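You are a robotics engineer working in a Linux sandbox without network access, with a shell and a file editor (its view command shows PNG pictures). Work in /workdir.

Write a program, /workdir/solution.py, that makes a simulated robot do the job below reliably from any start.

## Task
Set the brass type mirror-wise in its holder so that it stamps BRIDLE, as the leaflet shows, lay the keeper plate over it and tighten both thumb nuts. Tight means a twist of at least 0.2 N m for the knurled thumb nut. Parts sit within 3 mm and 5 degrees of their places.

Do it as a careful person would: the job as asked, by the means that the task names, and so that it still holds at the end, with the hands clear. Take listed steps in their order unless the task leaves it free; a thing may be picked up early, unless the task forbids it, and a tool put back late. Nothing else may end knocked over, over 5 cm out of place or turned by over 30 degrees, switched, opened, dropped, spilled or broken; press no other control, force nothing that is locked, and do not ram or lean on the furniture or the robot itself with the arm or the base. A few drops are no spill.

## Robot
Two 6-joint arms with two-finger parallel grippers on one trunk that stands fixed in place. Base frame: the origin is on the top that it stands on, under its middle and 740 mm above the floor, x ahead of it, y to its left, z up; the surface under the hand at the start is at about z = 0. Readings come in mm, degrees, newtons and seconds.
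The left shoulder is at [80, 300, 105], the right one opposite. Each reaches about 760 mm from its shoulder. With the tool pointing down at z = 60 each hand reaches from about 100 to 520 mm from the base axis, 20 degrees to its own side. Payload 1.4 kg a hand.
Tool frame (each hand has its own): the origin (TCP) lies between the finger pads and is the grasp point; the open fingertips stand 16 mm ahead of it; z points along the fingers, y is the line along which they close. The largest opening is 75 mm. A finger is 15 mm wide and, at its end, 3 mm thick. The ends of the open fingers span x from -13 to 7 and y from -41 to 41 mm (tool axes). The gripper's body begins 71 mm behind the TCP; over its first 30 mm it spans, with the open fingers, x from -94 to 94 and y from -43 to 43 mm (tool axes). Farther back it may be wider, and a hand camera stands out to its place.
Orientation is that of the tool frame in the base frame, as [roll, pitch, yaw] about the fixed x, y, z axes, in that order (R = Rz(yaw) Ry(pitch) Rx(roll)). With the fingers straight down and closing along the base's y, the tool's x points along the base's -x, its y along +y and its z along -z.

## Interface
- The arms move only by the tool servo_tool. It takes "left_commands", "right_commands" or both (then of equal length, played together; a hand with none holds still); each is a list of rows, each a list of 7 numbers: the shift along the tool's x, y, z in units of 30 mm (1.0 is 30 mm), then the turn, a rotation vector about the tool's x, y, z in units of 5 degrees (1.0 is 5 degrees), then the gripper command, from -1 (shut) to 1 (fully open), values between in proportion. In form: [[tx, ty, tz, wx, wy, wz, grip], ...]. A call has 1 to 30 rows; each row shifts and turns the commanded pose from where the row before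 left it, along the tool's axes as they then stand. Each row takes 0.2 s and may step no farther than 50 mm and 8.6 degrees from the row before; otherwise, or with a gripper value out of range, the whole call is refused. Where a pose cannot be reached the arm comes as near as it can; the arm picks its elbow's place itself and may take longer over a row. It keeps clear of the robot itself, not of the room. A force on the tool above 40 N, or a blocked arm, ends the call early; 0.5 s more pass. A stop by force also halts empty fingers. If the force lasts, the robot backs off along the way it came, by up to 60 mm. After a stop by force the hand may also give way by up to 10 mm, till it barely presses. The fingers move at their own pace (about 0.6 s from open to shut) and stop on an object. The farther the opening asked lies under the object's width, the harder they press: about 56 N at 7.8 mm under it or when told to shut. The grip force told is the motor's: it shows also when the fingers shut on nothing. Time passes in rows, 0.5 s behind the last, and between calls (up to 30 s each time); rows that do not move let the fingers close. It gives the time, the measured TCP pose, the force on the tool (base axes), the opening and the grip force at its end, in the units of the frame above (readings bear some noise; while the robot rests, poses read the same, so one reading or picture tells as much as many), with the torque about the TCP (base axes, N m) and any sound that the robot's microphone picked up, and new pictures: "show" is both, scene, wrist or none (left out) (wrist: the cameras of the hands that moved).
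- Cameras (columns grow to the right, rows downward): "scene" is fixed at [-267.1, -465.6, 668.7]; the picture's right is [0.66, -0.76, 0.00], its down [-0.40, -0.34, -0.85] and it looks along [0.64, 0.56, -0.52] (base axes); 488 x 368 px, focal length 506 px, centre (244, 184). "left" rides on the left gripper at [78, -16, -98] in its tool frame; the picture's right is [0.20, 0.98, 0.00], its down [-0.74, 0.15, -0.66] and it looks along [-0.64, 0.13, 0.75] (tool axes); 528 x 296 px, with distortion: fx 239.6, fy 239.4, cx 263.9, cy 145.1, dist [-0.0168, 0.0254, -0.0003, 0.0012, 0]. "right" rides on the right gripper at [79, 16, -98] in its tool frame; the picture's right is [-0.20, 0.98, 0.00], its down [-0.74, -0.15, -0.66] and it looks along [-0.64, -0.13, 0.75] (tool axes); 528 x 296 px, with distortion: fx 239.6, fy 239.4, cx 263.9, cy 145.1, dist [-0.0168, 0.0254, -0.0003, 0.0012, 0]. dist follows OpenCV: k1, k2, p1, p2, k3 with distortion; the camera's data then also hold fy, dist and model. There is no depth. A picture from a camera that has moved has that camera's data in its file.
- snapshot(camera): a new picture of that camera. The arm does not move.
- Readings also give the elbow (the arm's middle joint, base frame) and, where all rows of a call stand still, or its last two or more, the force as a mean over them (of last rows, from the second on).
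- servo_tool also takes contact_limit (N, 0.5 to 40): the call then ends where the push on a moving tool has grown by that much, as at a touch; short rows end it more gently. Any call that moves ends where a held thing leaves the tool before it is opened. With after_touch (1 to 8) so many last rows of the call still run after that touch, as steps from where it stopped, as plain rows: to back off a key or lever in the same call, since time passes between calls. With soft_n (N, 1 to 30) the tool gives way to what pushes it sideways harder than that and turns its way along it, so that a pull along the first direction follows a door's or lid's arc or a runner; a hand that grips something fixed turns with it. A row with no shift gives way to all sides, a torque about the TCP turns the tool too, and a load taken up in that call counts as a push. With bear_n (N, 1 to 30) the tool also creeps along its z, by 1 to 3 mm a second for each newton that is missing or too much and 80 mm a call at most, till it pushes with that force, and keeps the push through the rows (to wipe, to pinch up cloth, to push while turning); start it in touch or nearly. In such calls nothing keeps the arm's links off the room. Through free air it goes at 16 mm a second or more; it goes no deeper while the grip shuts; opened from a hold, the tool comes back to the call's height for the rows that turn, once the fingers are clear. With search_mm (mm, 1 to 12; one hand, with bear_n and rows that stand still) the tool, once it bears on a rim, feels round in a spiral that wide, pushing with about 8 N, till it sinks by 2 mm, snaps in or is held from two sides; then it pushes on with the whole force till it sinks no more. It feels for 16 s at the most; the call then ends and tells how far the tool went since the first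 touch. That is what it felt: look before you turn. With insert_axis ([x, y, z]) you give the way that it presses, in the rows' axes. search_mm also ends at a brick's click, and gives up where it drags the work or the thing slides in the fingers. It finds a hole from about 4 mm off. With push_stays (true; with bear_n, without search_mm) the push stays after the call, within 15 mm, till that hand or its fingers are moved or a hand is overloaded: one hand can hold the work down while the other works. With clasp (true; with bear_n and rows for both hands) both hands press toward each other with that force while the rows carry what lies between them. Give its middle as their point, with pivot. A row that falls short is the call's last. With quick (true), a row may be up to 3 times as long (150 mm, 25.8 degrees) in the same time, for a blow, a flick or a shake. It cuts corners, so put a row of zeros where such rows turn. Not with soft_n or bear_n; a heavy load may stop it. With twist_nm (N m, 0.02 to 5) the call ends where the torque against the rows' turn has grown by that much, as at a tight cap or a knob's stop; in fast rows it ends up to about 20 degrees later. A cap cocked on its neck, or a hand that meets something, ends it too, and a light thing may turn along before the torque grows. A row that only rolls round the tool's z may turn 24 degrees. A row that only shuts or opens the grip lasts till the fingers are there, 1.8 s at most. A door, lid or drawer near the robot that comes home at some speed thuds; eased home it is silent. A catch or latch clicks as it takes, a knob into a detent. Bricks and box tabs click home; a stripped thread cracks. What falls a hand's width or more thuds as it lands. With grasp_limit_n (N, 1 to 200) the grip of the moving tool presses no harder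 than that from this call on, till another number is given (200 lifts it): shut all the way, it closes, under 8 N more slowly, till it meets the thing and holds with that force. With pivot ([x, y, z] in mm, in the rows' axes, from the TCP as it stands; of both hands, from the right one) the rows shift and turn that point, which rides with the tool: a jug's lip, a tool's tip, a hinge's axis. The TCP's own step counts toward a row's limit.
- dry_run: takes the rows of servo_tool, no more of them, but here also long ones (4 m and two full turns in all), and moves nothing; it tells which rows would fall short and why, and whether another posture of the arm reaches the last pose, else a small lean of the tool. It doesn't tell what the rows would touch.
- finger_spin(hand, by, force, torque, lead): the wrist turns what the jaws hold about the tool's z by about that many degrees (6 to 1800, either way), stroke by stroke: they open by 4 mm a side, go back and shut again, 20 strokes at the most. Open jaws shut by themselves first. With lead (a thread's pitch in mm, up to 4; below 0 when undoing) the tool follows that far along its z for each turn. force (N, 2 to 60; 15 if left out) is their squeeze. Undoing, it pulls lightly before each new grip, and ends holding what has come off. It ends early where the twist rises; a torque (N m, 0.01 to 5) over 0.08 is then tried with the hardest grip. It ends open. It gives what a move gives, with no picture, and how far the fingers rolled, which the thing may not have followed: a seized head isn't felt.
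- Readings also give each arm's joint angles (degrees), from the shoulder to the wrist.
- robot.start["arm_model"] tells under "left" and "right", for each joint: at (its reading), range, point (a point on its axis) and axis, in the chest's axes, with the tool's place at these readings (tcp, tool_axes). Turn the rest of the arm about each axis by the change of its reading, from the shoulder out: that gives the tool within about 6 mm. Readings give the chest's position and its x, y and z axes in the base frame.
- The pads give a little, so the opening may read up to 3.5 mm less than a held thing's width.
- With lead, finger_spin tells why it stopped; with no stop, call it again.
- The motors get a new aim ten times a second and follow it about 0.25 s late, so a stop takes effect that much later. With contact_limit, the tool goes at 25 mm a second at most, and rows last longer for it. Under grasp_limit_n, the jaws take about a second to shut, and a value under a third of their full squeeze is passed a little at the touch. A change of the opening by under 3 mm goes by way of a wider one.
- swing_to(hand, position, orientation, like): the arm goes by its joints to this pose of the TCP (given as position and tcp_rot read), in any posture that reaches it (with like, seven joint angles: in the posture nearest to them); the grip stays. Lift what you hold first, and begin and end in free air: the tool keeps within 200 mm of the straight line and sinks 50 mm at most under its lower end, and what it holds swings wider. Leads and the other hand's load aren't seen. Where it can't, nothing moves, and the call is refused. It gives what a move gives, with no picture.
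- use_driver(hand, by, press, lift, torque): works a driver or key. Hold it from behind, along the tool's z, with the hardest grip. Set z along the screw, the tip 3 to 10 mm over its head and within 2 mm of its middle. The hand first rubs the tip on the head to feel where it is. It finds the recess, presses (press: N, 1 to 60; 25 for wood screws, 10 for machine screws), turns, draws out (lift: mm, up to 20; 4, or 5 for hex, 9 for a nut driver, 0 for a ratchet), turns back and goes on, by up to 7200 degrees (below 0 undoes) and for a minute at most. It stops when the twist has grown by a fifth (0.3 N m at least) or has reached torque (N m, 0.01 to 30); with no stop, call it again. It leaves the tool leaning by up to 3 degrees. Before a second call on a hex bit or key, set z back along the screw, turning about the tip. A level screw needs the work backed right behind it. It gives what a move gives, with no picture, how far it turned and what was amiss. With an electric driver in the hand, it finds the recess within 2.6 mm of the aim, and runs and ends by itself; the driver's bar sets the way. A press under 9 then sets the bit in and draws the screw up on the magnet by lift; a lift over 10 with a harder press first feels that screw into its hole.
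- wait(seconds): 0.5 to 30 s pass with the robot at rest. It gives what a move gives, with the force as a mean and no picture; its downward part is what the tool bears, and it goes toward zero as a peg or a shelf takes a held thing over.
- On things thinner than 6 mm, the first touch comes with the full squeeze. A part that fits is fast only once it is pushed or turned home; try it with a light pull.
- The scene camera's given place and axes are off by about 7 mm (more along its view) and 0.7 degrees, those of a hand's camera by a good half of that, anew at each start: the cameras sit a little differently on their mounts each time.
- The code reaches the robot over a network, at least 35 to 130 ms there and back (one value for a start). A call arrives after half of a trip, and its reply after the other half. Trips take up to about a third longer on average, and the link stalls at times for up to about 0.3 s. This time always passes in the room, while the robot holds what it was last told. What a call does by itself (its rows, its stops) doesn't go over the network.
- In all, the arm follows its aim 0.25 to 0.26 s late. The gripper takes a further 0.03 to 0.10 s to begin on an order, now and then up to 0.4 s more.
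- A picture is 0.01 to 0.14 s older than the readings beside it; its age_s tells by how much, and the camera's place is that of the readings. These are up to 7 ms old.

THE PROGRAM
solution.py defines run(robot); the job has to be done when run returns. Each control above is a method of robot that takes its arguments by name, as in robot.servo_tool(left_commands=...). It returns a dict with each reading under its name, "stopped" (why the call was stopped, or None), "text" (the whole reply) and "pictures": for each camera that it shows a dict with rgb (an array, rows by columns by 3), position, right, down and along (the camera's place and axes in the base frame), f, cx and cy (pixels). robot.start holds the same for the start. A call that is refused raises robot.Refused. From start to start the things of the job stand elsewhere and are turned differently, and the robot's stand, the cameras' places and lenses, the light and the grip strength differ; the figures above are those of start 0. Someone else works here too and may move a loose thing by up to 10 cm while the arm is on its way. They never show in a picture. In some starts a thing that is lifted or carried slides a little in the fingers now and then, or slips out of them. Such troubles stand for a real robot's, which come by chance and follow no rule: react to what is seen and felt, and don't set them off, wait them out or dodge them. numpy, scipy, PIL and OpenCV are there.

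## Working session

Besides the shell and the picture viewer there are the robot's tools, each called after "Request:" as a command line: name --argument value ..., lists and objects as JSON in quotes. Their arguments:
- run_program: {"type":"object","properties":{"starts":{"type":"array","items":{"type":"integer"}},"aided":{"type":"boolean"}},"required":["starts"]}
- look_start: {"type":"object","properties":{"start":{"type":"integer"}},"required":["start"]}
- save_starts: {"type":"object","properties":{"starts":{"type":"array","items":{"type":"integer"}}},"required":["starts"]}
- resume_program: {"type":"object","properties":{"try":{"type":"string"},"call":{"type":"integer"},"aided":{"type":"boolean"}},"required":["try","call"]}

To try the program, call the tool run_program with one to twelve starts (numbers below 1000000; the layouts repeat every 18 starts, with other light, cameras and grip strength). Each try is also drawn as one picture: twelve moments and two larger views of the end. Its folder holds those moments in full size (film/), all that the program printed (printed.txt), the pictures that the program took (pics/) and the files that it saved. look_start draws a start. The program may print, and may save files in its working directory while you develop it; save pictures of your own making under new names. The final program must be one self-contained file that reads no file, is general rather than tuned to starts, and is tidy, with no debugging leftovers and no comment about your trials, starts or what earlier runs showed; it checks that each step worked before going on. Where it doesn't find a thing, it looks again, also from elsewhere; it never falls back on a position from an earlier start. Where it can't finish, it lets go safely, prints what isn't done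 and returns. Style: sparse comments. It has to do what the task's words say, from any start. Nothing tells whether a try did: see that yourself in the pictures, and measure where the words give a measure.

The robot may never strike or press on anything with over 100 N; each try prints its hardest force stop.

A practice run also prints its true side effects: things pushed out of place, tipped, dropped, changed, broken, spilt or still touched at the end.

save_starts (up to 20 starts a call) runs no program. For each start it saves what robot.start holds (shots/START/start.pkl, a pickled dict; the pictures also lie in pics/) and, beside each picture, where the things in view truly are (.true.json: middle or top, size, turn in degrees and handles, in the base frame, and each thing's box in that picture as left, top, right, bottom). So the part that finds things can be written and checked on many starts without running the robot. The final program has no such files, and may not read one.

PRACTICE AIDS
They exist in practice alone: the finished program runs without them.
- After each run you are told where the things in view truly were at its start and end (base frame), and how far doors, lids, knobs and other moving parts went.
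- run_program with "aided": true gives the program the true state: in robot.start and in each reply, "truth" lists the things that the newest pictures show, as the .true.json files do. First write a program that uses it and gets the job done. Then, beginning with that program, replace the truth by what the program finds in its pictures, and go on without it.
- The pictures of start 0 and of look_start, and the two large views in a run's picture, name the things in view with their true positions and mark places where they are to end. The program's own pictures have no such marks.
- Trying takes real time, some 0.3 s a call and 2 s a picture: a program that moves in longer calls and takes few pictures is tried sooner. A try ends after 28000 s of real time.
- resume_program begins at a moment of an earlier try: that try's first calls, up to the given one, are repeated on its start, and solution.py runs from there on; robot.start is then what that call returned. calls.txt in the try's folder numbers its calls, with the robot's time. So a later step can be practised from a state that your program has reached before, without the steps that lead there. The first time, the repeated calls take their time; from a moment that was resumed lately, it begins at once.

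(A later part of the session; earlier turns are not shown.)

View /workdir/pics/m.png

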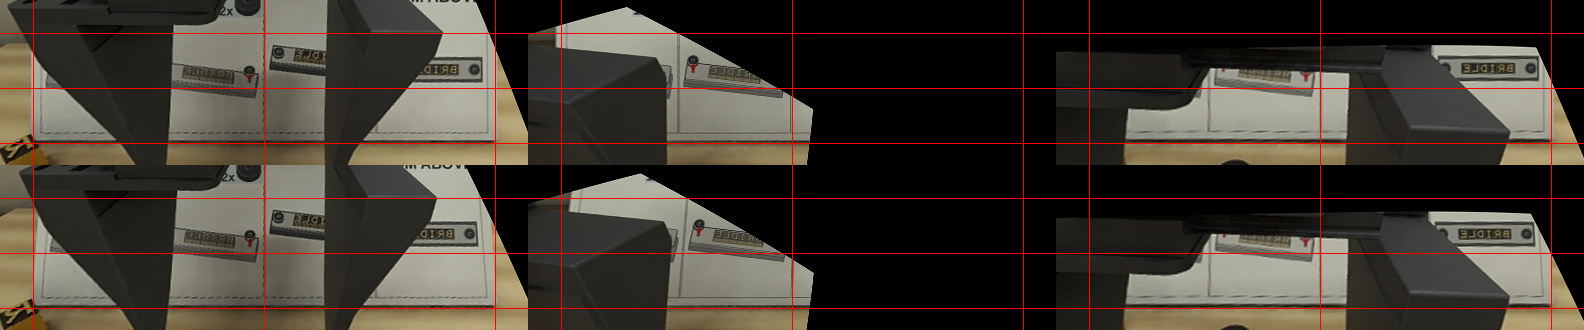

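```bash
mkdir -p /workdir/src; cd /workdir/src; cat > a_geom.py <<'E'
"""Sets the brass type mirror-wise in its holder, lays the keeper plate over it and tightens both thumb nuts.

The hand cameras fit models of the parts to their pictures. One Kalman filter keeps the parts' poses together with
each arm's kinematic errors, so the arms calibrate themselves as they work. Lengths are in mm, angles in degrees.
"""
import itertools

import cv2
import numpy as np
from scipy.spatial.transform import Rotation

WORD = 'BRIDLE'


class GiveUp(Exception):
    pass


# ---------------------------------------------------------------- geometry

norm = np.linalg.norm
DOWN = np.diag([-1., 1., -1.])


def rot(axis, angle):
    c, s = np.cos(np.radians(angle)), np.sin(np.radians(angle))
    i, j = {'x': (1, 2), 'y': (2, 0), 'z': (0, 1)}[axis]
    R = np.eye(3)
    R[i, i], R[i, j], R[j, i], R[j, j] = c, -s, s, c
    return R


def pose(p=(0, 0, 0), R=np.eye(3)):
    T = np.eye(4)
    T[:3, :3], T[:3, 3] = R, p
    return T


def inv(T):
    return pose(-T[:3, :3].T @ T[:3, 3], T[:3, :3].T)


def carry(T, points):
    return np.asarray(points, float) @ T[:3, :3].T + T[:3, 3]


def turn(vector):
    return cv2.Rodrigues(np.radians(np.asarray(vector, float)))[0]


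def turn_of(T):
    return np.degrees(Rotation.from_matrix(T[:3, :3]).as_rotvec())


def twist(d):
    return pose(d[:3], turn(d[3:]))


def twist_of(T):
    return np.r_[T[:3, 3], turn_of(T)]


def shifted(T, by):
    return pose(T[:3, 3] + by, T[:3, :3])


def raised(T, dz):
    return shifted(T, (0, 0, dz))


def swung(T, R, centre):
    return pose(centre + R @ (T[:3, 3] - centre), R @ T[:3, :3])


def heading(T):
    return np.degrees(np.arctan2(T[1, 0], T[0, 0]))


def flat(x, y, z, yaw):
    return pose((x, y, z), rot('z', yaw))


def wrap(angle):
    return (angle + 180) % 360 - 180


def grid(*axes):
    return np.stack(np.meshgrid(*axes, indexing='ij'), -1).reshape(-1, len(axes)).astype(float)


# ---------------------------------------------------------------- arm kinematics

Q_MIN = np.array([-148., -88, 2, -88, 2, -118])
Q_MAX = np.array([173., 118, 175, 88, 178, 118])
Q_HOME = np.array([0., 26, 75, 80, 90, 0])
Q_PARK = np.array([-25., -8, 102, 78, 90, 0])
SHOULDER, UPPER_ARM, FOREARM, WRIST = 20., 264., np.array([245., 0, 60]), np.array([0, 0, -74.])
TOOL_OFFSET = np.array([44., 0, 166.3])


def arm_base(side):
    return np.array([60., 300 * side, 105])


def links(q, side):
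    """Elbow point, wrist frame and tool frame; side is 1 for the left arm and -1 for the right."""
    plane = rot('z', -side * q[0])
    elbow = arm_base(side) + plane @ ((SHOULDER, 0, 0) + rot('y', q[1])[:, 2] * UPPER_ARM)
    pitch = plane @ rot('y', q[1] + q[2] + q[3] - 180)
    wrist = elbow + plane @ rot('y', q[1] + q[2] - 90) @ FOREARM + pitch @ WRIST
    R = pitch @ rot('x', side * (q[4] - 90)) @ rot('z', side * q[5]) @ DOWN
    return elbow, pose(wrist, pitch), pose(wrist + R @ TOOL_OFFSET, R)


def forward(q, side):
    return links(q, side)[2]


def inverse(T, side):
    wrist = T[:3, 3] - T[:3, :3] @ TOOL_OFFSET - arm_base(side)
    azimuth = np.degrees(np.arctan2(wrist[1], wrist[0]))
    M = rot('z', -azimuth) @ T[:3, :3] @ DOWN
    pitch, roll, spin = np.degrees([np.arctan2(M[0, 2], M[2, 2]), np.arcsin(np.clip(-M[1, 2], -1, 1)),
                                    np.arctan2(M[1, 0], M[1, 1])])
    tip = np.array([np.hypot(*wrist[:2]) - SHOULDER, 0, wrist[2]]) - rot('y', pitch) @ WRIST
    fore = norm(FOREARM)
    cosine = (tip @ tip - UPPER_ARM ** 2 - fore ** 2) / (2 * UPPER_ARM * fore)
    if abs(cosine) > 1:
        return None
    bend = np.arccos(cosine)
    q2 = np.degrees(np.arctan2(tip[0], tip[2]) - np.arctan2(fore * np.sin(bend), UPPER_ARM + fore * cosine))
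    q3 = np.degrees(bend + np.arctan2(FOREARM[2], FOREARM[0]))
    return np.array([-side * azimuth, q2, q3, pitch + 180 - q2 - q3, 90 + side * roll, side * spin])


def in_range(q, margin):
    return q is not None and (q > Q_MIN + margin).all() and (q < Q_MAX - margin).all() and q[2] > 26 + margin
E
cat > b_shapes.py <<'E'
# ---------------------------------------------------------------- shapes of the parts

BOARD = 9.0
POCKET_FLOOR, POCKET_RIM, PLATE_SEAT, STUD_TOP = 10.0, 19.2, 19.6, 37.0
PLATE_REST, PLATE_THICK, STUD_SPACING = 9.5, 8.0, 100.0
LEAFLET_LEAN, LEAFLET_SETBACK = 62, 118


def line(a, b, step=2.0, trim=1.0):
    """Edge samples: rows of point and direction."""
    a, b = np.array(a, float), np.array(b, float)
    length = norm(b - a)
    n = max(1, round((length - 2 * trim) / step))
    along = trim + (np.arange(n) + .5) / n * (length - 2 * trim)
    return np.c_[a + np.outer(along / length, b - a), np.tile((b - a) / length, (n, 1))]


def frame(x, y, z, step=2.0, trim=1.0):
    corners = [(x, y, z), (-x, y, z), (-x, -y, z), (x, -y, z)]
    return [line(corners[i - 1], corners[i], step, trim) for i in range(4)]


def posts(x, y, z0, z1, step=2.0):
    return [line((a * x, b * y, z0), (a * x, b * y, z1), step) for a in (1, -1) for b in (1, -1)]


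def ring(x, z, radius, n):
    t = np.arange(n) * 2 * np.pi / n
    return np.c_[x + radius * np.cos(t), radius * np.sin(t), np.full(n, z), -np.sin(t), np.cos(t), np.zeros(n)]


def box(x, y, z0, z1, at=0.0):
    return (at - x, -y, z0), (at + x, y, z1)


def walls(outer, inner, z0, z1):
    (X, Y), (x, y) = outer, inner
    return [((x, -Y, z0), (X, Y, z1)), ((-X, -Y, z0), (-x, Y, z1)),
            ((-X, y, z0), (X, Y, z1)), ((-X, -Y, z0), (X, -y, z1))]


class Shape:
    """Edges to look for and boxes that fill the part; cylinders are (x, radius, bottom, top, with rims)."""

    def __init__(self, edges, boxes, cylinders=(), step=10):
        self.edges, self.boxes, self.cylinders = np.vstack(edges), np.array(boxes, float), cylinders
        self.lo, self.hi = self.boxes[:, 0].min(0), self.boxes[:, 1].max(0)
        self.centre = (self.lo + self.hi) / 2
        self.points = np.vstack([grid(*[np.linspace(a, b, 2 + int((b - a) // step)) for a, b in zip(*corners)])
                                 for corners in self.boxes])

    def outline(self, eye):
        rows = [self.edges]
        for x, radius, z0, z1, rims in self.cylinders:
            away = eye[:2] - (x, 0)
            spread = np.arccos(min(1, radius / (norm(away) + 1e-6)))
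            for t in np.arctan2(away[1], away[0]) + np.array([spread, -spread]):
                foot = (x + radius * np.cos(t), radius * np.sin(t))
                rows.append(line((*foot, z0), (*foot, z1)))
            if rims:
                near, far = (z0, z1) if eye[2] > z1 else (z1, z0)
                rim = ring(x, far, radius, 44)
                rim[((rim[:, :2] - (x, 0)) * (eye[:2] - rim[:, :2])).sum(1) > 0, 2] = near
                rows.append(rim)
        rows = np.vstack(rows)
        return rows[~self.hides(rows[:, :3], eye, -0.45)]

    def hides(self, points, eye, grow):
        ray = eye - points
        ray[np.abs(ray) < 1e-6] = 1e-6
        a = (self.boxes[:, None, 0] - grow - points) / ray
        b = (self.boxes[:, None, 1] + grow - points) / ray
        enter, leave = np.minimum(a, b).max(2), np.maximum(a, b).min(2)
        return ((leave > np.maximum(enter, 0)) & (enter < 1)).any(0)

    def distance(self, points):
        out = np.maximum(self.boxes[:, None, 0] - points, points - self.boxes[:, None, 1])
        return (norm(np.maximum(out, 0), axis=2) + np.minimum(out.max(2), 0)).min(0)


def bow(x, top, bottom, width):
    """A bowl that leaves the stem at top and comes back to it at bottom."""
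    t = np.linspace(0, np.pi, 13)
    arc = np.c_[x - width * np.sin(t), (top + bottom) / 2 + (top - bottom) / 2 * np.cos(t)]
    return [(5.8, top), *arc, (5.8, bottom)]


STEM = [(5.8, -7.2), (5.8, 7.2)]
STROKES = {
    'B': [STEM, bow(.5, 7.2, .4, 4.9), bow(-.5, .4, -7.2, 5.1)],
    'R': [STEM, bow(0, 7.2, -.5, 5), [(-.6, -1.2), (-5.5, -7)]],
    'I': [[(0, -7.2), (0, 7.2)], [(-2.9, 7.2), (2.9, 7.2)], [(-2.9, -7.2), (2.9, -7.2)]],
    'D': [STEM, bow(1, 7.2, -7.2, 6.7)],
    'L': [STEM, [(5.8, -7.2), (-5.7, -7.2)]],
    'E': [STEM, [(5.8, 7.2), (-5.7, 7.2)], [(5.8, 0), (-2.8, 0)], [(5.8, -7.2), (-5.7, -7.2)]],
    'H': [STEM, [(-5.8, -7.2), (-5.8, 7.2)], [(-5.8, 0), (5.8, 0)]],
    'P': [STEM, bow(-.5, 7.2, -1.2, 5.2)],
    'T': [[(0, -7.2), (0, 7.2)], [(-5.8, 7.2), (5.8, 7.2)]],
}
FACE_HEIGHT, FACE_PITCH = 33.7, 0.65
FACE_X, FACE_Y = np.arange(-13, 14) * FACE_PITCH, np.arange(-14, 15) * FACE_PITCH


def draw_letter(strokes):
    """The mirrored letter at 10 pixels a millimetre, centred on pixel 110."""
    image = np.zeros((221, 221), np.uint8)
    for stroke in strokes:
        for a, b in zip(np.array(stroke[:-1], float), np.array(stroke[1:], float)):
            d = (b - a) / norm(b - a) * 1.4
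            n, cap = np.array([-d[1], d[0]]), d if norm(b - a) > 3 else d / 3
            corners = np.array([a - cap + n, b + cap + n, b + cap - n, a - cap - n])
            cv2.fillConvexPoly(image, np.round(corners * 10 + 110).astype(np.int32), 1)
    return image


def letter_edges(image):
    rows = []
    for contour in cv2.findContours(image, cv2.RETR_LIST, cv2.CHAIN_APPROX_NONE)[0]:
        p = (contour[:, 0] - 110) / 10
        d = np.roll(p, -6, 0) - np.roll(p, 6, 0)
        keep = np.flatnonzero(norm(d, axis=1) > 1.15)[::20]
        rows += [(*p[i], FACE_HEIGHT, *(d[i] / norm(d[i])), 0) for i in keep]
    return np.array(rows)


def letter_template(image):
    soft = cv2.GaussianBlur(image.astype(np.float32), (0, 0), 6)
    return soft[np.ix_(np.round(FACE_Y * 10 + 110).astype(int), np.round(FACE_X * 10 + 110).astype(int))]


def block_shape(extra=()):
    x, y, shoulder, neck, face = 9.8, 15.8, 9.7, 10.8, 31.5
    edges = frame(x, y, 0) + frame(x, neck, face) + posts(x, neck, shoulder, face) + posts(x, y, 0, shoulder)
    for s in (1, -1):
        edges += [line((-x, s * y, shoulder), (x, s * y, shoulder))]
        edges += [line((a, s * neck, shoulder), (a, s * y, shoulder)) for a in (x, -x)]
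    return Shape(edges + list(extra), [box(10, 16, 0, 9.8), box(10, 11, 0, 31.6), box(7, 8, 0, 33.8)], step=12)


LETTERS = {name: draw_letter(strokes) for name, strokes in STROKES.items()}
TEMPLATES = {name: letter_template(image) for name, image in LETTERS.items()}
BLOCKS = {name: block_shape([letter_edges(image)]) for name, image in LETTERS.items()}
PLAIN_BLOCK = block_shape()
HOLDER = Shape(frame(118, 28.9, POCKET_RIM, 3) + frame(118, 28.9, 0, 4) + posts(118, 28.9, 0, POCKET_RIM)
               + frame(61.5, 16.75, POCKET_RIM, 3) + frame(61.5, 16.75, POCKET_FLOOR, 4),
               [box(118, 29, 0, POCKET_FLOOR)] + walls((118, 29), (61.5, 16.75), 0, POCKET_RIM)
               + [box(2.1, 2.1, 0, STUD_TOP, x) for x in (STUD_SPACING, -STUD_SPACING)],
               [(x, 2.8, POCKET_RIM + 1, STUD_TOP - 2, False) for x in (STUD_SPACING, -STUD_SPACING)], step=30)
PLATE = Shape(frame(115.75, 22.6, 7.9, 3, 6) + frame(115.75, 22.6, 0, 3, 6) + frame(62.3, 12.7, 7.9, 3)
              + frame(62.3, 12.7, 0, 3) + [ring(x, 7.9, 4.3, 14) for x in (STUD_SPACING, -STUD_SPACING)],
              walls((116, 22.9), (62.3, 12.6), 0, PLATE_THICK), step=20)
NUT = Shape([ring(0, 11.5, 3.1, 10)], [box(12.3, 4, 0, 11.6), box(4, 12.3, 0, 11.6), box(9.1, 9.1, 0, 11.6)],
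            [(0, 13, 0, 11.5, True)], step=30)
LEAFLET = Shape([line((-210, 2, 0), (210, 2, 0), 6)] + [line((x, 2, 0), (x, 200, 0), 6) for x in (210, -210)],
                [((-210, 0, -130), (210, 297, 0))], step=500)
POLE = Shape([line((0, 0, 0), (0, 0, 9))], [box(50, 50, 0, 100), box(30, 30, 0, 600)], step=500)

# The hand in the tool frame. A finger's section at each z: its back edge in x and its thickness.
FINGERTIP = 16.0
FINGER = [(FINGERTIP, -7, 2.6), (8, -14, 4.1), (0, -21, 5.5), (-11, -30, 7.5), (-26, -43, 14), (-42, -62, 20.6),
          (-53, -94, 26), (-66, -94, 26)]
HAND_BODY = np.r_[grid((-94, -44, 10), (-50, 0, 50), (-62, -90)), grid((-76, -12), (-32, 32), (-120, -160))]
CAMERA_BODY = grid((60, 98), (-18, 18), (-80, -116))


def finger_points(opening, side, sections=FINGER):
    return np.array([(x, side * (opening / 2 + y), z) for z, back, thick in sections
                     for x in (back, (back + 7) / 2, 7) for y in (0, thick)])


def finger_shape(opening):
    rows = np.vstack([line((7, 2.63, 16), (7, 7.48, -10.8), 2.5), line((7, 7.48, -10.8), (7, 20.57, -42), 2.5, 3),
                      line((7, 0, 16), (-6.8, 0, 16)), line((-6.8, 0, 16), (-53.2, 2.5, -38), 4, 3),
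                      line((7, 0, 16), (7, 2.63, 16), .8, .5)])
    rows[:, 1] += opening / 2
    return Shape([rows, rows * (1, -1, 1, 1, -1, 1)], [box(.1, .1, 0, .1)])
E
cat > c_vision.py <<'E'
# ---------------------------------------------------------------- pictures

class Lens:
    def __init__(self, picture):
        self.size = np.array(picture['rgb'].shape[1::-1])
        self.f = np.array([picture['f'], picture.get('fy', picture['f'])])
        self.centre = np.array([picture['cx'], picture['cy']]) - .5
        self.dist = np.array(picture.get('dist', np.zeros(5)), float)

    def project(self, points):
        z = np.maximum(points[..., 2], 1)
        x, y = points[..., 0] / z, points[..., 1] / z
        r = np.minimum(x * x + y * y, 2)
        k1, k2, p1, p2, k3 = self.dist
        gain = 1 + r * (k1 + r * (k2 + r * k3))
        u = x * gain + 2 * p1 * x * y + p2 * (r + 2 * x * x)
        v = y * gain + 2 * p2 * x * y + p1 * (r + 2 * y * y)
        return np.clip(np.stack([u, v], -1) * self.f + self.centre, -5000, 5000)

    def ray(self, uv):
        K = np.array([[self.f[0], 0, self.centre[0]], [0, self.f[1], self.centre[1]], [0, 0, 1]])
        return np.r_[cv2.undistortPoints(np.array(uv, float).reshape(1, 1, 2), K, self.dist).ravel(), 1]

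    def blank(self):
        return np.zeros(self.size[::-1], np.uint8)

    def fill(self, mask, points):
        hull = cv2.convexHull(np.round(self.project(points)).astype(np.int32))
        return cv2.fillConvexPoly(mask, hull, 1)

    def silhouette(self, shape, M):
        mask = self.blank()
        for lo, hi in shape.boxes:
            corners = carry(M, grid(*zip(lo, hi)))
            if corners[:, 2].min() > 5:
                self.fill(mask, corners)
        return mask

    def hand_mask(self, mount, opening, margin):
        mask, to_camera = self.blank(), inv(mount)
        for side, sections in itertools.product((1, -1), (FINGER[:4], FINGER[3:])):
            self.fill(mask, carry(to_camera, finger_points(opening, side, sections)))
        self.fill(mask, carry(to_camera, grid((-94, 8), (-opening / 2 - 26, opening / 2 + 26), (-56, -85))))
        return grown(mask, margin)

    def sees(self, points, mask):
        uv = self.project(points)
        inside = (points[..., 2] > 30) & (uv > 2).all(-1) & (uv < self.size - 3).all(-1)
        i = np.clip(np.round(uv), 0, self.size - 1).astype(int)
        return inside & (mask[i[..., 1], i[..., 0]] == 0)


def grown(mask, pixels):
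    return cv2.dilate(mask, cv2.getStructuringElement(cv2.MORPH_ELLIPSE, (2 * pixels + 1,) * 2))


def sample(image, uv):
    uv = uv.astype(np.float32)
    return cv2.remap(image, uv[..., 0], uv[..., 1], cv2.INTER_LINEAR, borderMode=cv2.BORDER_REPLICATE)


class View(Lens):
    """One picture, with its pixels sorted by colour against that of the board's wood."""

    def __init__(self, picture):
        super().__init__(picture)
        rgb = picture['rgb'].astype(np.float32)
        self.image = np.sqrt(rgb / 255 + .01)
        self.light = rgb[..., :2].mean(2)
        red, green, blue = np.moveaxis(cv2.GaussianBlur(rgb, (0, 0), .8) + 8, 2, 0)
        warmth, yellow = np.log(red / blue), np.log(green / blue)
        wood = (warmth > .3) & (warmth < 1) & (yellow > .6 * warmth)
        if wood.sum() < 2000:
            wood = green >= np.median(green)
        wood &= green >= np.percentile(green[wood], 50)
        warmth, yellow = warmth - np.median(warmth[wood]), yellow - np.median(yellow[wood])
        self.shade = green / np.median(green[wood])
        self.grey = warmth < -.2
        self.brass = (yellow > .27) & (warmth > .3)
        self.wood = (np.abs(warmth - .03) < .2) & (yellow > -.12) & (self.shade > .45)
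        self.mask = self.blank()
        self.tensors = {}

    def tensor(self, blur):
        if blur not in self.tensors:
            soft = cv2.GaussianBlur(self.image, (0, 0), .6)
            gx, gy = cv2.Sobel(soft, -1, 1, 0) / 8, cv2.Sobel(soft, -1, 0, 1) / 8
            t = np.dstack([(gx * gx).sum(2), (gx * gy).sum(2), (gy * gy).sum(2)])
            t /= (t[..., :1] + t[..., 2:] + .025 ** 2)
            self.tensors[blur] = cv2.GaussianBlur(t, (0, 0), blur)
        return self.tensors[blur]

    def edge_offsets(self, uv, normal, reach):
        """Distance along each normal to the likeliest edge, and how clear that edge is."""
        s = np.arange(-reach - 1, reach + 1.01, .25)
        tangent = normal[:, ::-1] * (1, -1)
        across = uv[:, None] + s[:, None] * normal[:, None]
        profile = sum(sample(self.image, across + k * tangent[:, None]) for k in (-1, 0, 1)) / 3
        slope, s = norm(profile[:, 6:] - profile[:, :-6], axis=2), s[4:-4]
        peak = (slope[:, 1:-1] >= slope[:, :-2]) & (slope[:, 1:-1] > slope[:, 2:])
        score = peak * np.minimum(slope[:, 1:-1], .25) * np.exp(-.5 * (s / (.6 * reach)) ** 2)
        best, rows = score.argmax(1), np.arange(len(uv))
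        a, b, c = (slope[rows, best + k] for k in range(3))
        fraction = np.clip(.5 * (a - c) / np.minimum(a - 2 * b + c, -1e-9), -1, 1)
        return s[best] + .25 * fraction, np.clip((b - .03) / .1, 0, 1) * (score.max(1) > 0)

    def face(self, M, xs=FACE_X, ys=FACE_Y):
        """A block's lettered face seen square on, and which of it is in sight."""
        x, y = np.meshgrid(xs, ys)
        points = carry(M, np.dstack([x, y, np.full_like(x, FACE_HEIGHT)]))
        return sample(self.light, self.project(points)), self.sees(points, self.mask)


class Fit:
    """Fits a shape's edges to a picture. M takes the shape to the camera; cov is M's prior, in the shape's frame."""

    def __init__(self, view, shape, M, cov, blockers=()):
        self.view, self.shape, self.prior, self.blockers = view, shape, M, blockers
        self.cov = cov + 1e-6 * np.eye(6)
        self.M, self.support, self.count = M, 0.0, 0

    def edges(self, M):
        """Visible samples: pixel, normal, and pixel motion for each freedom of the pose."""
        rows = self.shape.outline(inv(M)[:3, 3])
        points = carry(M, rows[:, :3])
        keep = self.view.sees(points, self.view.mask)
        for shape, N in self.blockers:
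            if keep.any():
                back = inv(N)
                keep[keep] = ~shape.hides(carry(back, points[keep]), back[:3, 3], .8)
        rows, points = rows[keep], points[keep]
        uv = self.view.project(points)
        tangent = self.view.project(points + .5 * rows[:, 3:] @ M[:3, :3].T) - uv
        length = norm(tangent, axis=1)
        normal = tangent[:, ::-1] * (-1, 1) / (length[:, None] + 1e-9)
        slope = np.zeros((len(uv), 2, 3))
        slope[:, 0, 0] = slope[:, 1, 1] = 1
        slope[:, :, 2] = -points[:, :2] / points[:, 2:]
        slope = slope * (self.view.f[0] / points[:, 2])[:, None, None] @ M[:3, :3]
        motion = np.concatenate([slope, np.radians(np.cross(rows[:, None, :3], slope))], 2)
        keep = length * points[:, 2] / self.view.f[0] > .12
        return uv[keep], normal[keep], motion[keep]

    def search(self, M, cov, seed):
        """Cross-entropy search for the pose whose edges best match the picture's."""
        rng = np.random.default_rng(seed)
        for _ in range(7):
            uv, normal, motion = self.edges(M)
            if len(uv) < 12:
                break
            some = rng.permutation(len(uv))[:160]
            uv, normal, motion = uv[some], normal[some], motion[some]
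            draws = rng.standard_normal((1200, 6)) @ np.linalg.cholesky(cov + 1e-6 * np.eye(6)).T
            moved = np.einsum('nij,hj->hni', motion, draws)
            spread = (moved * normal).sum(2).std()
            if spread < 1.0:
                break
            t = sample(self.view.tensor(3.0 if spread > 7 else 1.6 if spread > 3 else .8), uv + moved)
            nx, ny = normal.T
            score = ((t[..., 0] - t[..., 2]) * (nx * nx - ny * ny) + 4 * t[..., 1] * nx * ny).mean(1)
            best = draws[np.argsort(-score)[:14]]
            mean = np.average(best, 0, 1 / np.arange(1, 15))
            M, cov = M @ twist(mean), .7 * np.cov((best - mean).T) + .06 * cov
        return M

    def refine(self, M, reaches=(4, 3, 2, 2, 1.5, 1.5)):
        stiffness = np.linalg.inv(self.cov)
        self.support = self.count = 0
        for reach in reaches:
            uv, normal, motion = self.edges(M)
            if len(uv) < 12:
                self.support = self.count = 0
                return self
            offset, clear = self.view.edge_offsets(uv, normal, reach)
            J, away, step = np.einsum('ni,nij->nj', normal, motion), twist_of(inv(self.prior) @ M), np.zeros(6)
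            for _ in range(3):
                weight = clear / (1 + ((offset - J @ step) / (reach / 3)) ** 2)
                step = np.linalg.solve(J.T @ (J * weight[:, None]) + stiffness,
                                       J.T @ (weight * offset) - stiffness @ away)
            M, miss = M @ twist(step), offset - J @ step
            self.M, self.count = M, len(uv)
            self.support = np.mean(np.minimum(1, 2 * clear) * np.exp(-(miss / .9) ** 2))
            Q, self.A = np.linalg.qr(J * np.sqrt(weight)[:, None])
            self.b = Q.T @ (np.sqrt(weight) * miss)
        away = twist_of(inv(self.prior) @ M)
        self.surprise = away @ stiffness @ away
        return self

    def best(self, starts, tries=2):
        """Refines from each (pose, covariance) start, with and without a search, and keeps the best outcome."""
        outcomes = []
        for M, cov in starts:
            poses = [M]
            for seed in range(tries):
                found = self.search(M, cov, seed)
                if found is not M:
                    poses.append(found)
            for start in poses:
                self.refine(start)
                if self.count:
                    outcomes.append((self.support - .003 * min(self.surprise, 30), dict(vars(self))))
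        if outcomes:
            vars(self).update(max(outcomes, key=lambda outcome: outcome[0])[1])
        return self


def read_letter(view, M):
    """Match of each letter with a block's face, upright and upside down; empty if too little of it is in sight."""
    face, seen = view.face(M)
    if seen.mean() < .55 or inv(M)[2, 3] - FACE_HEIGHT < .3 * norm(M[:3, 3]):
        return {}, 0.0
    face = face[seen] - face[seen].mean()
    scores = {}
    for name, template in TEMPLATES.items():
        for spin, t in ((0, template), (180, template[::-1, ::-1])):
            t = t[seen] - t[seen].mean()
            scores[name, spin] = face @ t / (norm(face) * norm(t) + 1e-6)
    return scores, seen.mean()


def find_letter(view, M, span=20, yaws=range(0, 360, 10)):
    """Searches the plane round an upright block's pose for lettered faces: (score, letter, pose), best first."""
    half = round(span / FACE_PITCH)
    xs, ys = np.arange(-13 - half, 14 + half) * FACE_PITCH, np.arange(-14 - half, 15 + half) * FACE_PITCH
    best = {}
    for yaw in yaws:
        N = M @ pose(R=rot('z', yaw))
        face, seen = view.face(N, xs, ys)
        shape = TEMPLATES['B'].shape
        whole = cv2.matchTemplate(seen.astype(np.float32), np.ones(shape, np.float32), cv2.TM_CCORR) > .93 * np.prod(shape)
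        for name, template in TEMPLATES.items():
            match = cv2.matchTemplate(face, template, cv2.TM_CCOEFF_NORMED) * whole
            _, score, _, (i, j) = cv2.minMaxLoc(match)
            if score > best.get(name, (0,))[0]:
                best[name] = score, name, N @ pose(((i - half) * FACE_PITCH, (j - half) * FACE_PITCH, 0))
    return sorted(best.values(), key=lambda found: -found[0])


def find_slab(view, camera, height, inside, outside, yaws, cell=2.5):
    """Searches a level plane for grey patches inside and none outside, each (x0, x1, y0, y1): (score, pose)."""
    xs, ys = np.arange(60, 720, cell), np.arange(-420, 640, cell)
    x, y = np.meshgrid(xs, ys)
    points = carry(inv(camera), np.dstack([x, y, np.full_like(x, height)]))
    seen = view.sees(points, view.mask) & (points[..., 2] < 520)
    vote = (2 * sample(view.grey.astype(np.float32), view.project(points)) - 1) * seen
    half = int(np.abs(outside).max() * 1.1 / cell)
    offsets = np.dstack(np.meshgrid(*[np.arange(-half, half + 1) * cell] * 2))
    best = 0.0, None
    for yaw in yaws:
        u, v = np.moveaxis(offsets @ rot('z', yaw)[:2, :2], 2, 0)
        kernel = np.zeros(u.shape, np.float32)
        for sign, patches in ((1, inside), (-1, outside)):
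            for x0, x1, y0, y1 in patches:
                patch = (u >= x0) & (u <= x1) & (v >= y0) & (v <= y1)
                kernel += sign * patch / (2 * patch.sum() * len(patches))
        _, score, _, (i, j) = cv2.minMaxLoc(cv2.filter2D(vote.astype(np.float32), -1, kernel, borderType=cv2.BORDER_CONSTANT))
        if score > best[0]:
            best = score, flat(xs[i], ys[j], height, yaw)
    return best


def blobs(mask, least):
    n, labels, stats, centres = cv2.connectedComponentsWithStats(mask.astype(np.uint8))
    found = [(labels == i, stats[i, cv2.CC_STAT_AREA], centres[i]) for i in range(1, n)
             if stats[i, cv2.CC_STAT_AREA] >= least]
    return sorted(found, key=lambda blob: -blob[1])
E
```

```text
(no output)
```

```bash
cd /workdir; ls; ls src dev runs; wc -l src/*; cat src/a_geom.py
```

```text
dev
lay.py
pics
runs
shots
solution.py
src
start0
dev:
base.py
cams0.pkl
fit0.py
kin0.py
mont.py
mp.py
seed.pkl
t1.py
t2.py
t3.py
t4.py
t5.py
t6.py
vis0.py

runs:
002_start1
003_start0
004_start0
005_start0

src:
a_geom.py
b_shapes.py
c_vision.py
  137 src/a_geom.py
  176 src/b_shapes.py
  266 src/c_vision.py
  579 total
"""Sets the brass type mirror-wise in its holder, lays the keeper plate over it and tightens both thumb nuts.

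The hand cameras fit models of the parts to their pictures. One Kalman filter keeps the parts' poses together with
each arm's kinematic errors, so the arms calibrate themselves as they work. Lengths are in mm, angles in degrees.
"""
import itertools

import cv2
import numpy as np
from scipy.spatial.transform import Rotation

WORD = 'BRIDLE'


class GiveUp(Exception):
    pass


# ---------------------------------------------------------------- geometry

norm = np.linalg.norm
DOWN = np.diag([-1., 1., -1.])


def rot(axis, angle):
    c, s = np.cos(np.radians(angle)), np.sin(np.radians(angle))
    i, j = {'x': (1, 2), 'y': (2, 0), 'z': (0, 1)}[axis]
    R = np.eye(3)
    R[i, i], R[i, j], R[j, i], R[j, j] = c, -s, s, c
    return R


def pose(p=(0, 0, 0), R=np.eye(3)):
    T = np.eye(4)
    T[:3, :3], T[:3, 3] = R, p
    return T


def inv(T):
    return pose(-T[:3, :3].T @ T[:3, 3], T[:3, :3].T)


def carry(T, points):
    return np.asarray(points, float) @ T[:3, :3].T + T[:3, 3]


def turn(vector):
    return cv2.Rodrigues(np.radians(np.asarray(vector, float)))[0]


def turn_of(T):
    return np.degrees(Rotation.from_matrix(T[:3, :3]).as_rotvec())


def twist(d):
    return pose(d[:3], turn(d[3:]))


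def twist_of(T):
    return np.r_[T[:3, 3], turn_of(T)]


def shifted(T, by):
    return pose(T[:3, 3] + by, T[:3, :3])


def raised(T, dz):
    return shifted(T, (0, 0, dz))


def swung(T, R, centre):
    return pose(centre + R @ (T[:3, 3] - centre), R @ T[:3, :3])


def heading(T):
    return np.degrees(np.arctan2(T[1, 0], T[0, 0]))


def flat(x, y, z, yaw):
    return pose((x, y, z), rot('z', yaw))


def wrap(angle):
    return (angle + 180) % 360 - 180


def grid(*axes):
    return np.stack(np.meshgrid(*axes, indexing='ij'), -1).reshape(-1, len(axes)).astype(float)


# ---------------------------------------------------------------- arm kinematics

Q_MIN = np.array([-148., -88, 2, -88, 2, -118])
Q_MAX = np.array([173., 118, 175, 88, 178, 118])
Q_HOME = np.array([0., 26, 75, 80, 90, 0])
Q_PARK = np.array([-25., -8, 102, 78, 90, 0])
SHOULDER, UPPER_ARM, FOREARM, WRIST = 20., 264., np.array([245., 0, 60]), np.array([0, 0, -74.])
TOOL_OFFSET = np.array([44., 0, 166.3])


def arm_base(side):
    return np.array([60., 300 * side, 105])


def links(q, side):
    """Elbow point, wrist frame and tool frame; side is 1 for the left arm and -1 for the right."""
    plane = rot('z', -side * q[0])
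    elbow = arm_base(side) + plane @ ((SHOULDER, 0, 0) + rot('y', q[1])[:, 2] * UPPER_ARM)
    pitch = plane @ rot('y', q[1] + q[2] + q[3] - 180)
    wrist = elbow + plane @ rot('y', q[1] + q[2] - 90) @ FOREARM + pitch @ WRIST
    R = pitch @ rot('x', side * (q[4] - 90)) @ rot('z', side * q[5]) @ DOWN
    return elbow, pose(wrist, pitch), pose(wrist + R @ TOOL_OFFSET, R)


def forward(q, side):
    return links(q, side)[2]


def inverse(T, side):
    wrist = T[:3, 3] - T[:3, :3] @ TOOL_OFFSET - arm_base(side)
    azimuth = np.degrees(np.arctan2(wrist[1], wrist[0]))
    M = rot('z', -azimuth) @ T[:3, :3] @ DOWN
    pitch, roll, spin = np.degrees([np.arctan2(M[0, 2], M[2, 2]), np.arcsin(np.clip(-M[1, 2], -1, 1)),
                                    np.arctan2(M[1, 0], M[1, 1])])
    tip = np.array([np.hypot(*wrist[:2]) - SHOULDER, 0, wrist[2]]) - rot('y', pitch) @ WRIST
    fore = norm(FOREARM)
    cosine = (tip @ tip - UPPER_ARM ** 2 - fore ** 2) / (2 * UPPER_ARM * fore)
    if abs(cosine) > 1:
        return None
    bend = np.arccos(cosine)
    q2 = np.degrees(np.arctan2(tip[0], tip[2]) - np.arctan2(fore * np.sin(bend), UPPER_ARM + fore * cosine))
    q3 = np.degrees(bend + np.arctan2(FOREARM[2], FOREARM[0]))
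    return np.array([-side * azimuth, q2, q3, pitch + 180 - q2 - q3, 90 + side * roll, side * spin])


def in_range(q, margin):
    return q is not None and (q > Q_MIN + margin).all() and (q < Q_MAX - margin).all() and q[2] > 26 + margin
```

```bash
cd /workdir; cat src/b_shapes.py
```

```text
# ---------------------------------------------------------------- shapes of the parts

BOARD = 9.0
POCKET_FLOOR, POCKET_RIM, PLATE_SEAT, STUD_TOP = 10.0, 19.2, 19.6, 37.0
PLATE_REST, PLATE_THICK, STUD_SPACING = 9.5, 8.0, 100.0
LEAFLET_LEAN, LEAFLET_SETBACK = 62, 118


def line(a, b, step=2.0, trim=1.0):
    """Edge samples: rows of point and direction."""
    a, b = np.array(a, float), np.array(b, float)
    length = norm(b - a)
    n = max(1, round((length - 2 * trim) / step))
    along = trim + (np.arange(n) + .5) / n * (length - 2 * trim)
    return np.c_[a + np.outer(along / length, b - a), np.tile((b - a) / length, (n, 1))]


def frame(x, y, z, step=2.0, trim=1.0):
    corners = [(x, y, z), (-x, y, z), (-x, -y, z), (x, -y, z)]
    return [line(corners[i - 1], corners[i], step, trim) for i in range(4)]


def posts(x, y, z0, z1, step=2.0):
    return [line((a * x, b * y, z0), (a * x, b * y, z1), step) for a in (1, -1) for b in (1, -1)]


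def ring(x, z, radius, n):
    t = np.arange(n) * 2 * np.pi / n
    return np.c_[x + radius * np.cos(t), radius * np.sin(t), np.full(n, z), -np.sin(t), np.cos(t), np.zeros(n)]


def box(x, y, z0, z1, at=0.0):
    return (at - x, -y, z0), (at + x, y, z1)


def walls(outer, inner, z0, z1):
    (X, Y), (x, y) = outer, inner
    return [((x, -Y, z0), (X, Y, z1)), ((-X, -Y, z0), (-x, Y, z1)),
            ((-X, y, z0), (X, Y, z1)), ((-X, -Y, z0), (X, -y, z1))]


class Shape:
    """Edges to look for and boxes that fill the part; cylinders are (x, radius, bottom, top, with rims)."""

    def __init__(self, edges, boxes, cylinders=(), step=10):
        self.edges, self.boxes, self.cylinders = np.vstack(edges), np.array(boxes, float), cylinders
        self.lo, self.hi = self.boxes[:, 0].min(0), self.boxes[:, 1].max(0)
        self.centre = (self.lo + self.hi) / 2
        self.points = np.vstack([grid(*[np.linspace(a, b, 2 + int((b - a) // step)) for a, b in zip(*corners)])
                                 for corners in self.boxes])

    def outline(self, eye):
        rows = [self.edges]
        for x, radius, z0, z1, rims in self.cylinders:
            away = eye[:2] - (x, 0)
            spread = np.arccos(min(1, radius / (norm(away) + 1e-6)))
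            for t in np.arctan2(away[1], away[0]) + np.array([spread, -spread]):
                foot = (x + radius * np.cos(t), radius * np.sin(t))
                rows.append(line((*foot, z0), (*foot, z1)))
            if rims:
                near, far = (z0, z1) if eye[2] > z1 else (z1, z0)
                rim = ring(x, far, radius, 44)
                rim[((rim[:, :2] - (x, 0)) * (eye[:2] - rim[:, :2])).sum(1) > 0, 2] = near
                rows.append(rim)
        rows = np.vstack(rows)
        return rows[~self.hides(rows[:, :3], eye, -0.45)]

    def hides(self, points, eye, grow):
        ray = eye - points
        ray[np.abs(ray) < 1e-6] = 1e-6
        a = (self.boxes[:, None, 0] - grow - points) / ray
        b = (self.boxes[:, None, 1] + grow - points) / ray
        enter, leave = np.minimum(a, b).max(2), np.maximum(a, b).min(2)
        return ((leave > np.maximum(enter, 0)) & (enter < 1)).any(0)

    def distance(self, points):
        out = np.maximum(self.boxes[:, None, 0] - points, points - self.boxes[:, None, 1])
        return (norm(np.maximum(out, 0), axis=2) + np.minimum(out.max(2), 0)).min(0)


def bow(x, top, bottom, width):
    """A bowl that leaves the stem at top and comes back to it at bottom."""
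    t = np.linspace(0, np.pi, 13)
    arc = np.c_[x - width * np.sin(t), (top + bottom) / 2 + (top - bottom) / 2 * np.cos(t)]
    return [(5.8, top), *arc, (5.8, bottom)]


STEM = [(5.8, -7.2), (5.8, 7.2)]
STROKES = {
    'B': [STEM, bow(.5, 7.2, .4, 4.9), bow(-.5, .4, -7.2, 5.1)],
    'R': [STEM, bow(0, 7.2, -.5, 5), [(-.6, -1.2), (-5.5, -7)]],
    'I': [[(0, -7.2), (0, 7.2)], [(-2.9, 7.2), (2.9, 7.2)], [(-2.9, -7.2), (2.9, -7.2)]],
    'D': [STEM, bow(1, 7.2, -7.2, 6.7)],
    'L': [STEM, [(5.8, -7.2), (-5.7, -7.2)]],
    'E': [STEM, [(5.8, 7.2), (-5.7, 7.2)], [(5.8, 0), (-2.8, 0)], [(5.8, -7.2), (-5.7, -7.2)]],
    'H': [STEM, [(-5.8, -7.2), (-5.8, 7.2)], [(-5.8, 0), (5.8, 0)]],
    'P': [STEM, bow(-.5, 7.2, -1.2, 5.2)],
    'T': [[(0, -7.2), (0, 7.2)], [(-5.8, 7.2), (5.8, 7.2)]],
}
FACE_HEIGHT, FACE_PITCH = 33.7, 0.65
FACE_X, FACE_Y = np.arange(-13, 14) * FACE_PITCH, np.arange(-14, 15) * FACE_PITCH


def draw_letter(strokes):
    """The mirrored letter at 10 pixels a millimetre, centred on pixel 110."""
    image = np.zeros((221, 221), np.uint8)
    for stroke in strokes:
        for a, b in zip(np.array(stroke[:-1], float), np.array(stroke[1:], float)):
            d = (b - a) / norm(b - a) * 1.4
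            n, cap = np.array([-d[1], d[0]]), d if norm(b - a) > 3 else d / 3
            corners = np.array([a - cap + n, b + cap + n, b + cap - n, a - cap - n])
            cv2.fillConvexPoly(image, np.round(corners * 10 + 110).astype(np.int32), 1)
    return image


def letter_edges(image):
    rows = []
    for contour in cv2.findContours(image, cv2.RETR_LIST, cv2.CHAIN_APPROX_NONE)[0]:
        p = (contour[:, 0] - 110) / 10
        d = np.roll(p, -6, 0) - np.roll(p, 6, 0)
        keep = np.flatnonzero(norm(d, axis=1) > 1.15)[::20]
        rows += [(*p[i], FACE_HEIGHT, *(d[i] / norm(d[i])), 0) for i in keep]
    return np.array(rows)


def letter_template(image):
    soft = cv2.GaussianBlur(image.astype(np.float32), (0, 0), 6)
    return soft[np.ix_(np.round(FACE_Y * 10 + 110).astype(int), np.round(FACE_X * 10 + 110).astype(int))]


def block_shape(extra=()):
    x, y, shoulder, neck, face = 9.8, 15.8, 9.7, 10.8, 31.5
    edges = frame(x, y, 0) + frame(x, neck, face) + posts(x, neck, shoulder, face) + posts(x, y, 0, shoulder)
    for s in (1, -1):
        edges += [line((-x, s * y, shoulder), (x, s * y, shoulder))]
        edges += [line((a, s * neck, shoulder), (a, s * y, shoulder)) for a in (x, -x)]
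    return Shape(edges + list(extra), [box(10, 16, 0, 9.8), box(10, 11, 0, 31.6), box(7, 8, 0, 33.8)], step=12)


LETTERS = {name: draw_letter(strokes) for name, strokes in STROKES.items()}
TEMPLATES = {name: letter_template(image) for name, image in LETTERS.items()}
BLOCKS = {name: block_shape([letter_edges(image)]) for name, image in LETTERS.items()}
PLAIN_BLOCK = block_shape()
HOLDER = Shape(frame(118, 28.9, POCKET_RIM, 3) + frame(118, 28.9, 0, 4) + posts(118, 28.9, 0, POCKET_RIM)
               + frame(61.5, 16.75, POCKET_RIM, 3) + frame(61.5, 16.75, POCKET_FLOOR, 4),
               [box(118, 29, 0, POCKET_FLOOR)] + walls((118, 29), (61.5, 16.75), 0, POCKET_RIM)
               + [box(2.1, 2.1, 0, STUD_TOP, x) for x in (STUD_SPACING, -STUD_SPACING)],
               [(x, 2.8, POCKET_RIM + 1, STUD_TOP - 2, False) for x in (STUD_SPACING, -STUD_SPACING)], step=30)
PLATE = Shape(frame(115.75, 22.6, 7.9, 3, 6) + frame(115.75, 22.6, 0, 3, 6) + frame(62.3, 12.7, 7.9, 3)
              + frame(62.3, 12.7, 0, 3) + [ring(x, 7.9, 4.3, 14) for x in (STUD_SPACING, -STUD_SPACING)],
              walls((116, 22.9), (62.3, 12.6), 0, PLATE_THICK), step=20)
NUT = Shape([ring(0, 11.5, 3.1, 10)], [box(12.3, 4, 0, 11.6), box(4, 12.3, 0, 11.6), box(9.1, 9.1, 0, 11.6)],
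            [(0, 13, 0, 11.5, True)], step=30)
LEAFLET = Shape([line((-210, 2, 0), (210, 2, 0), 6)] + [line((x, 2, 0), (x, 200, 0), 6) for x in (210, -210)],
                [((-210, 0, -130), (210, 297, 0))], step=500)
POLE = Shape([line((0, 0, 0), (0, 0, 9))], [box(50, 50, 0, 100), box(30, 30, 0, 600)], step=500)

# The hand in the tool frame. A finger's section at each z: its back edge in x and its thickness.
FINGERTIP = 16.0
FINGER = [(FINGERTIP, -7, 2.6), (8, -14, 4.1), (0, -21, 5.5), (-11, -30, 7.5), (-26, -43, 14), (-42, -62, 20.6),
          (-53, -94, 26), (-66, -94, 26)]
HAND_BODY = np.r_[grid((-94, -44, 10), (-50, 0, 50), (-62, -90)), grid((-76, -12), (-32, 32), (-120, -160))]
CAMERA_BODY = grid((60, 98), (-18, 18), (-80, -116))


def finger_points(opening, side, sections=FINGER):
    return np.array([(x, side * (opening / 2 + y), z) for z, back, thick in sections
                     for x in (back, (back + 7) / 2, 7) for y in (0, thick)])


def finger_shape(opening):
    rows = np.vstack([line((7, 2.63, 16), (7, 7.48, -10.8), 2.5), line((7, 7.48, -10.8), (7, 20.57, -42), 2.5, 3),
                      line((7, 0, 16), (-6.8, 0, 16)), line((-6.8, 0, 16), (-53.2, 2.5, -38), 4, 3),
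                      line((7, 0, 16), (7, 2.63, 16), .8, .5)])
    rows[:, 1] += opening / 2
    return Shape([rows, rows * (1, -1, 1, 1, -1, 1)], [box(.1, .1, 0, .1)])
```

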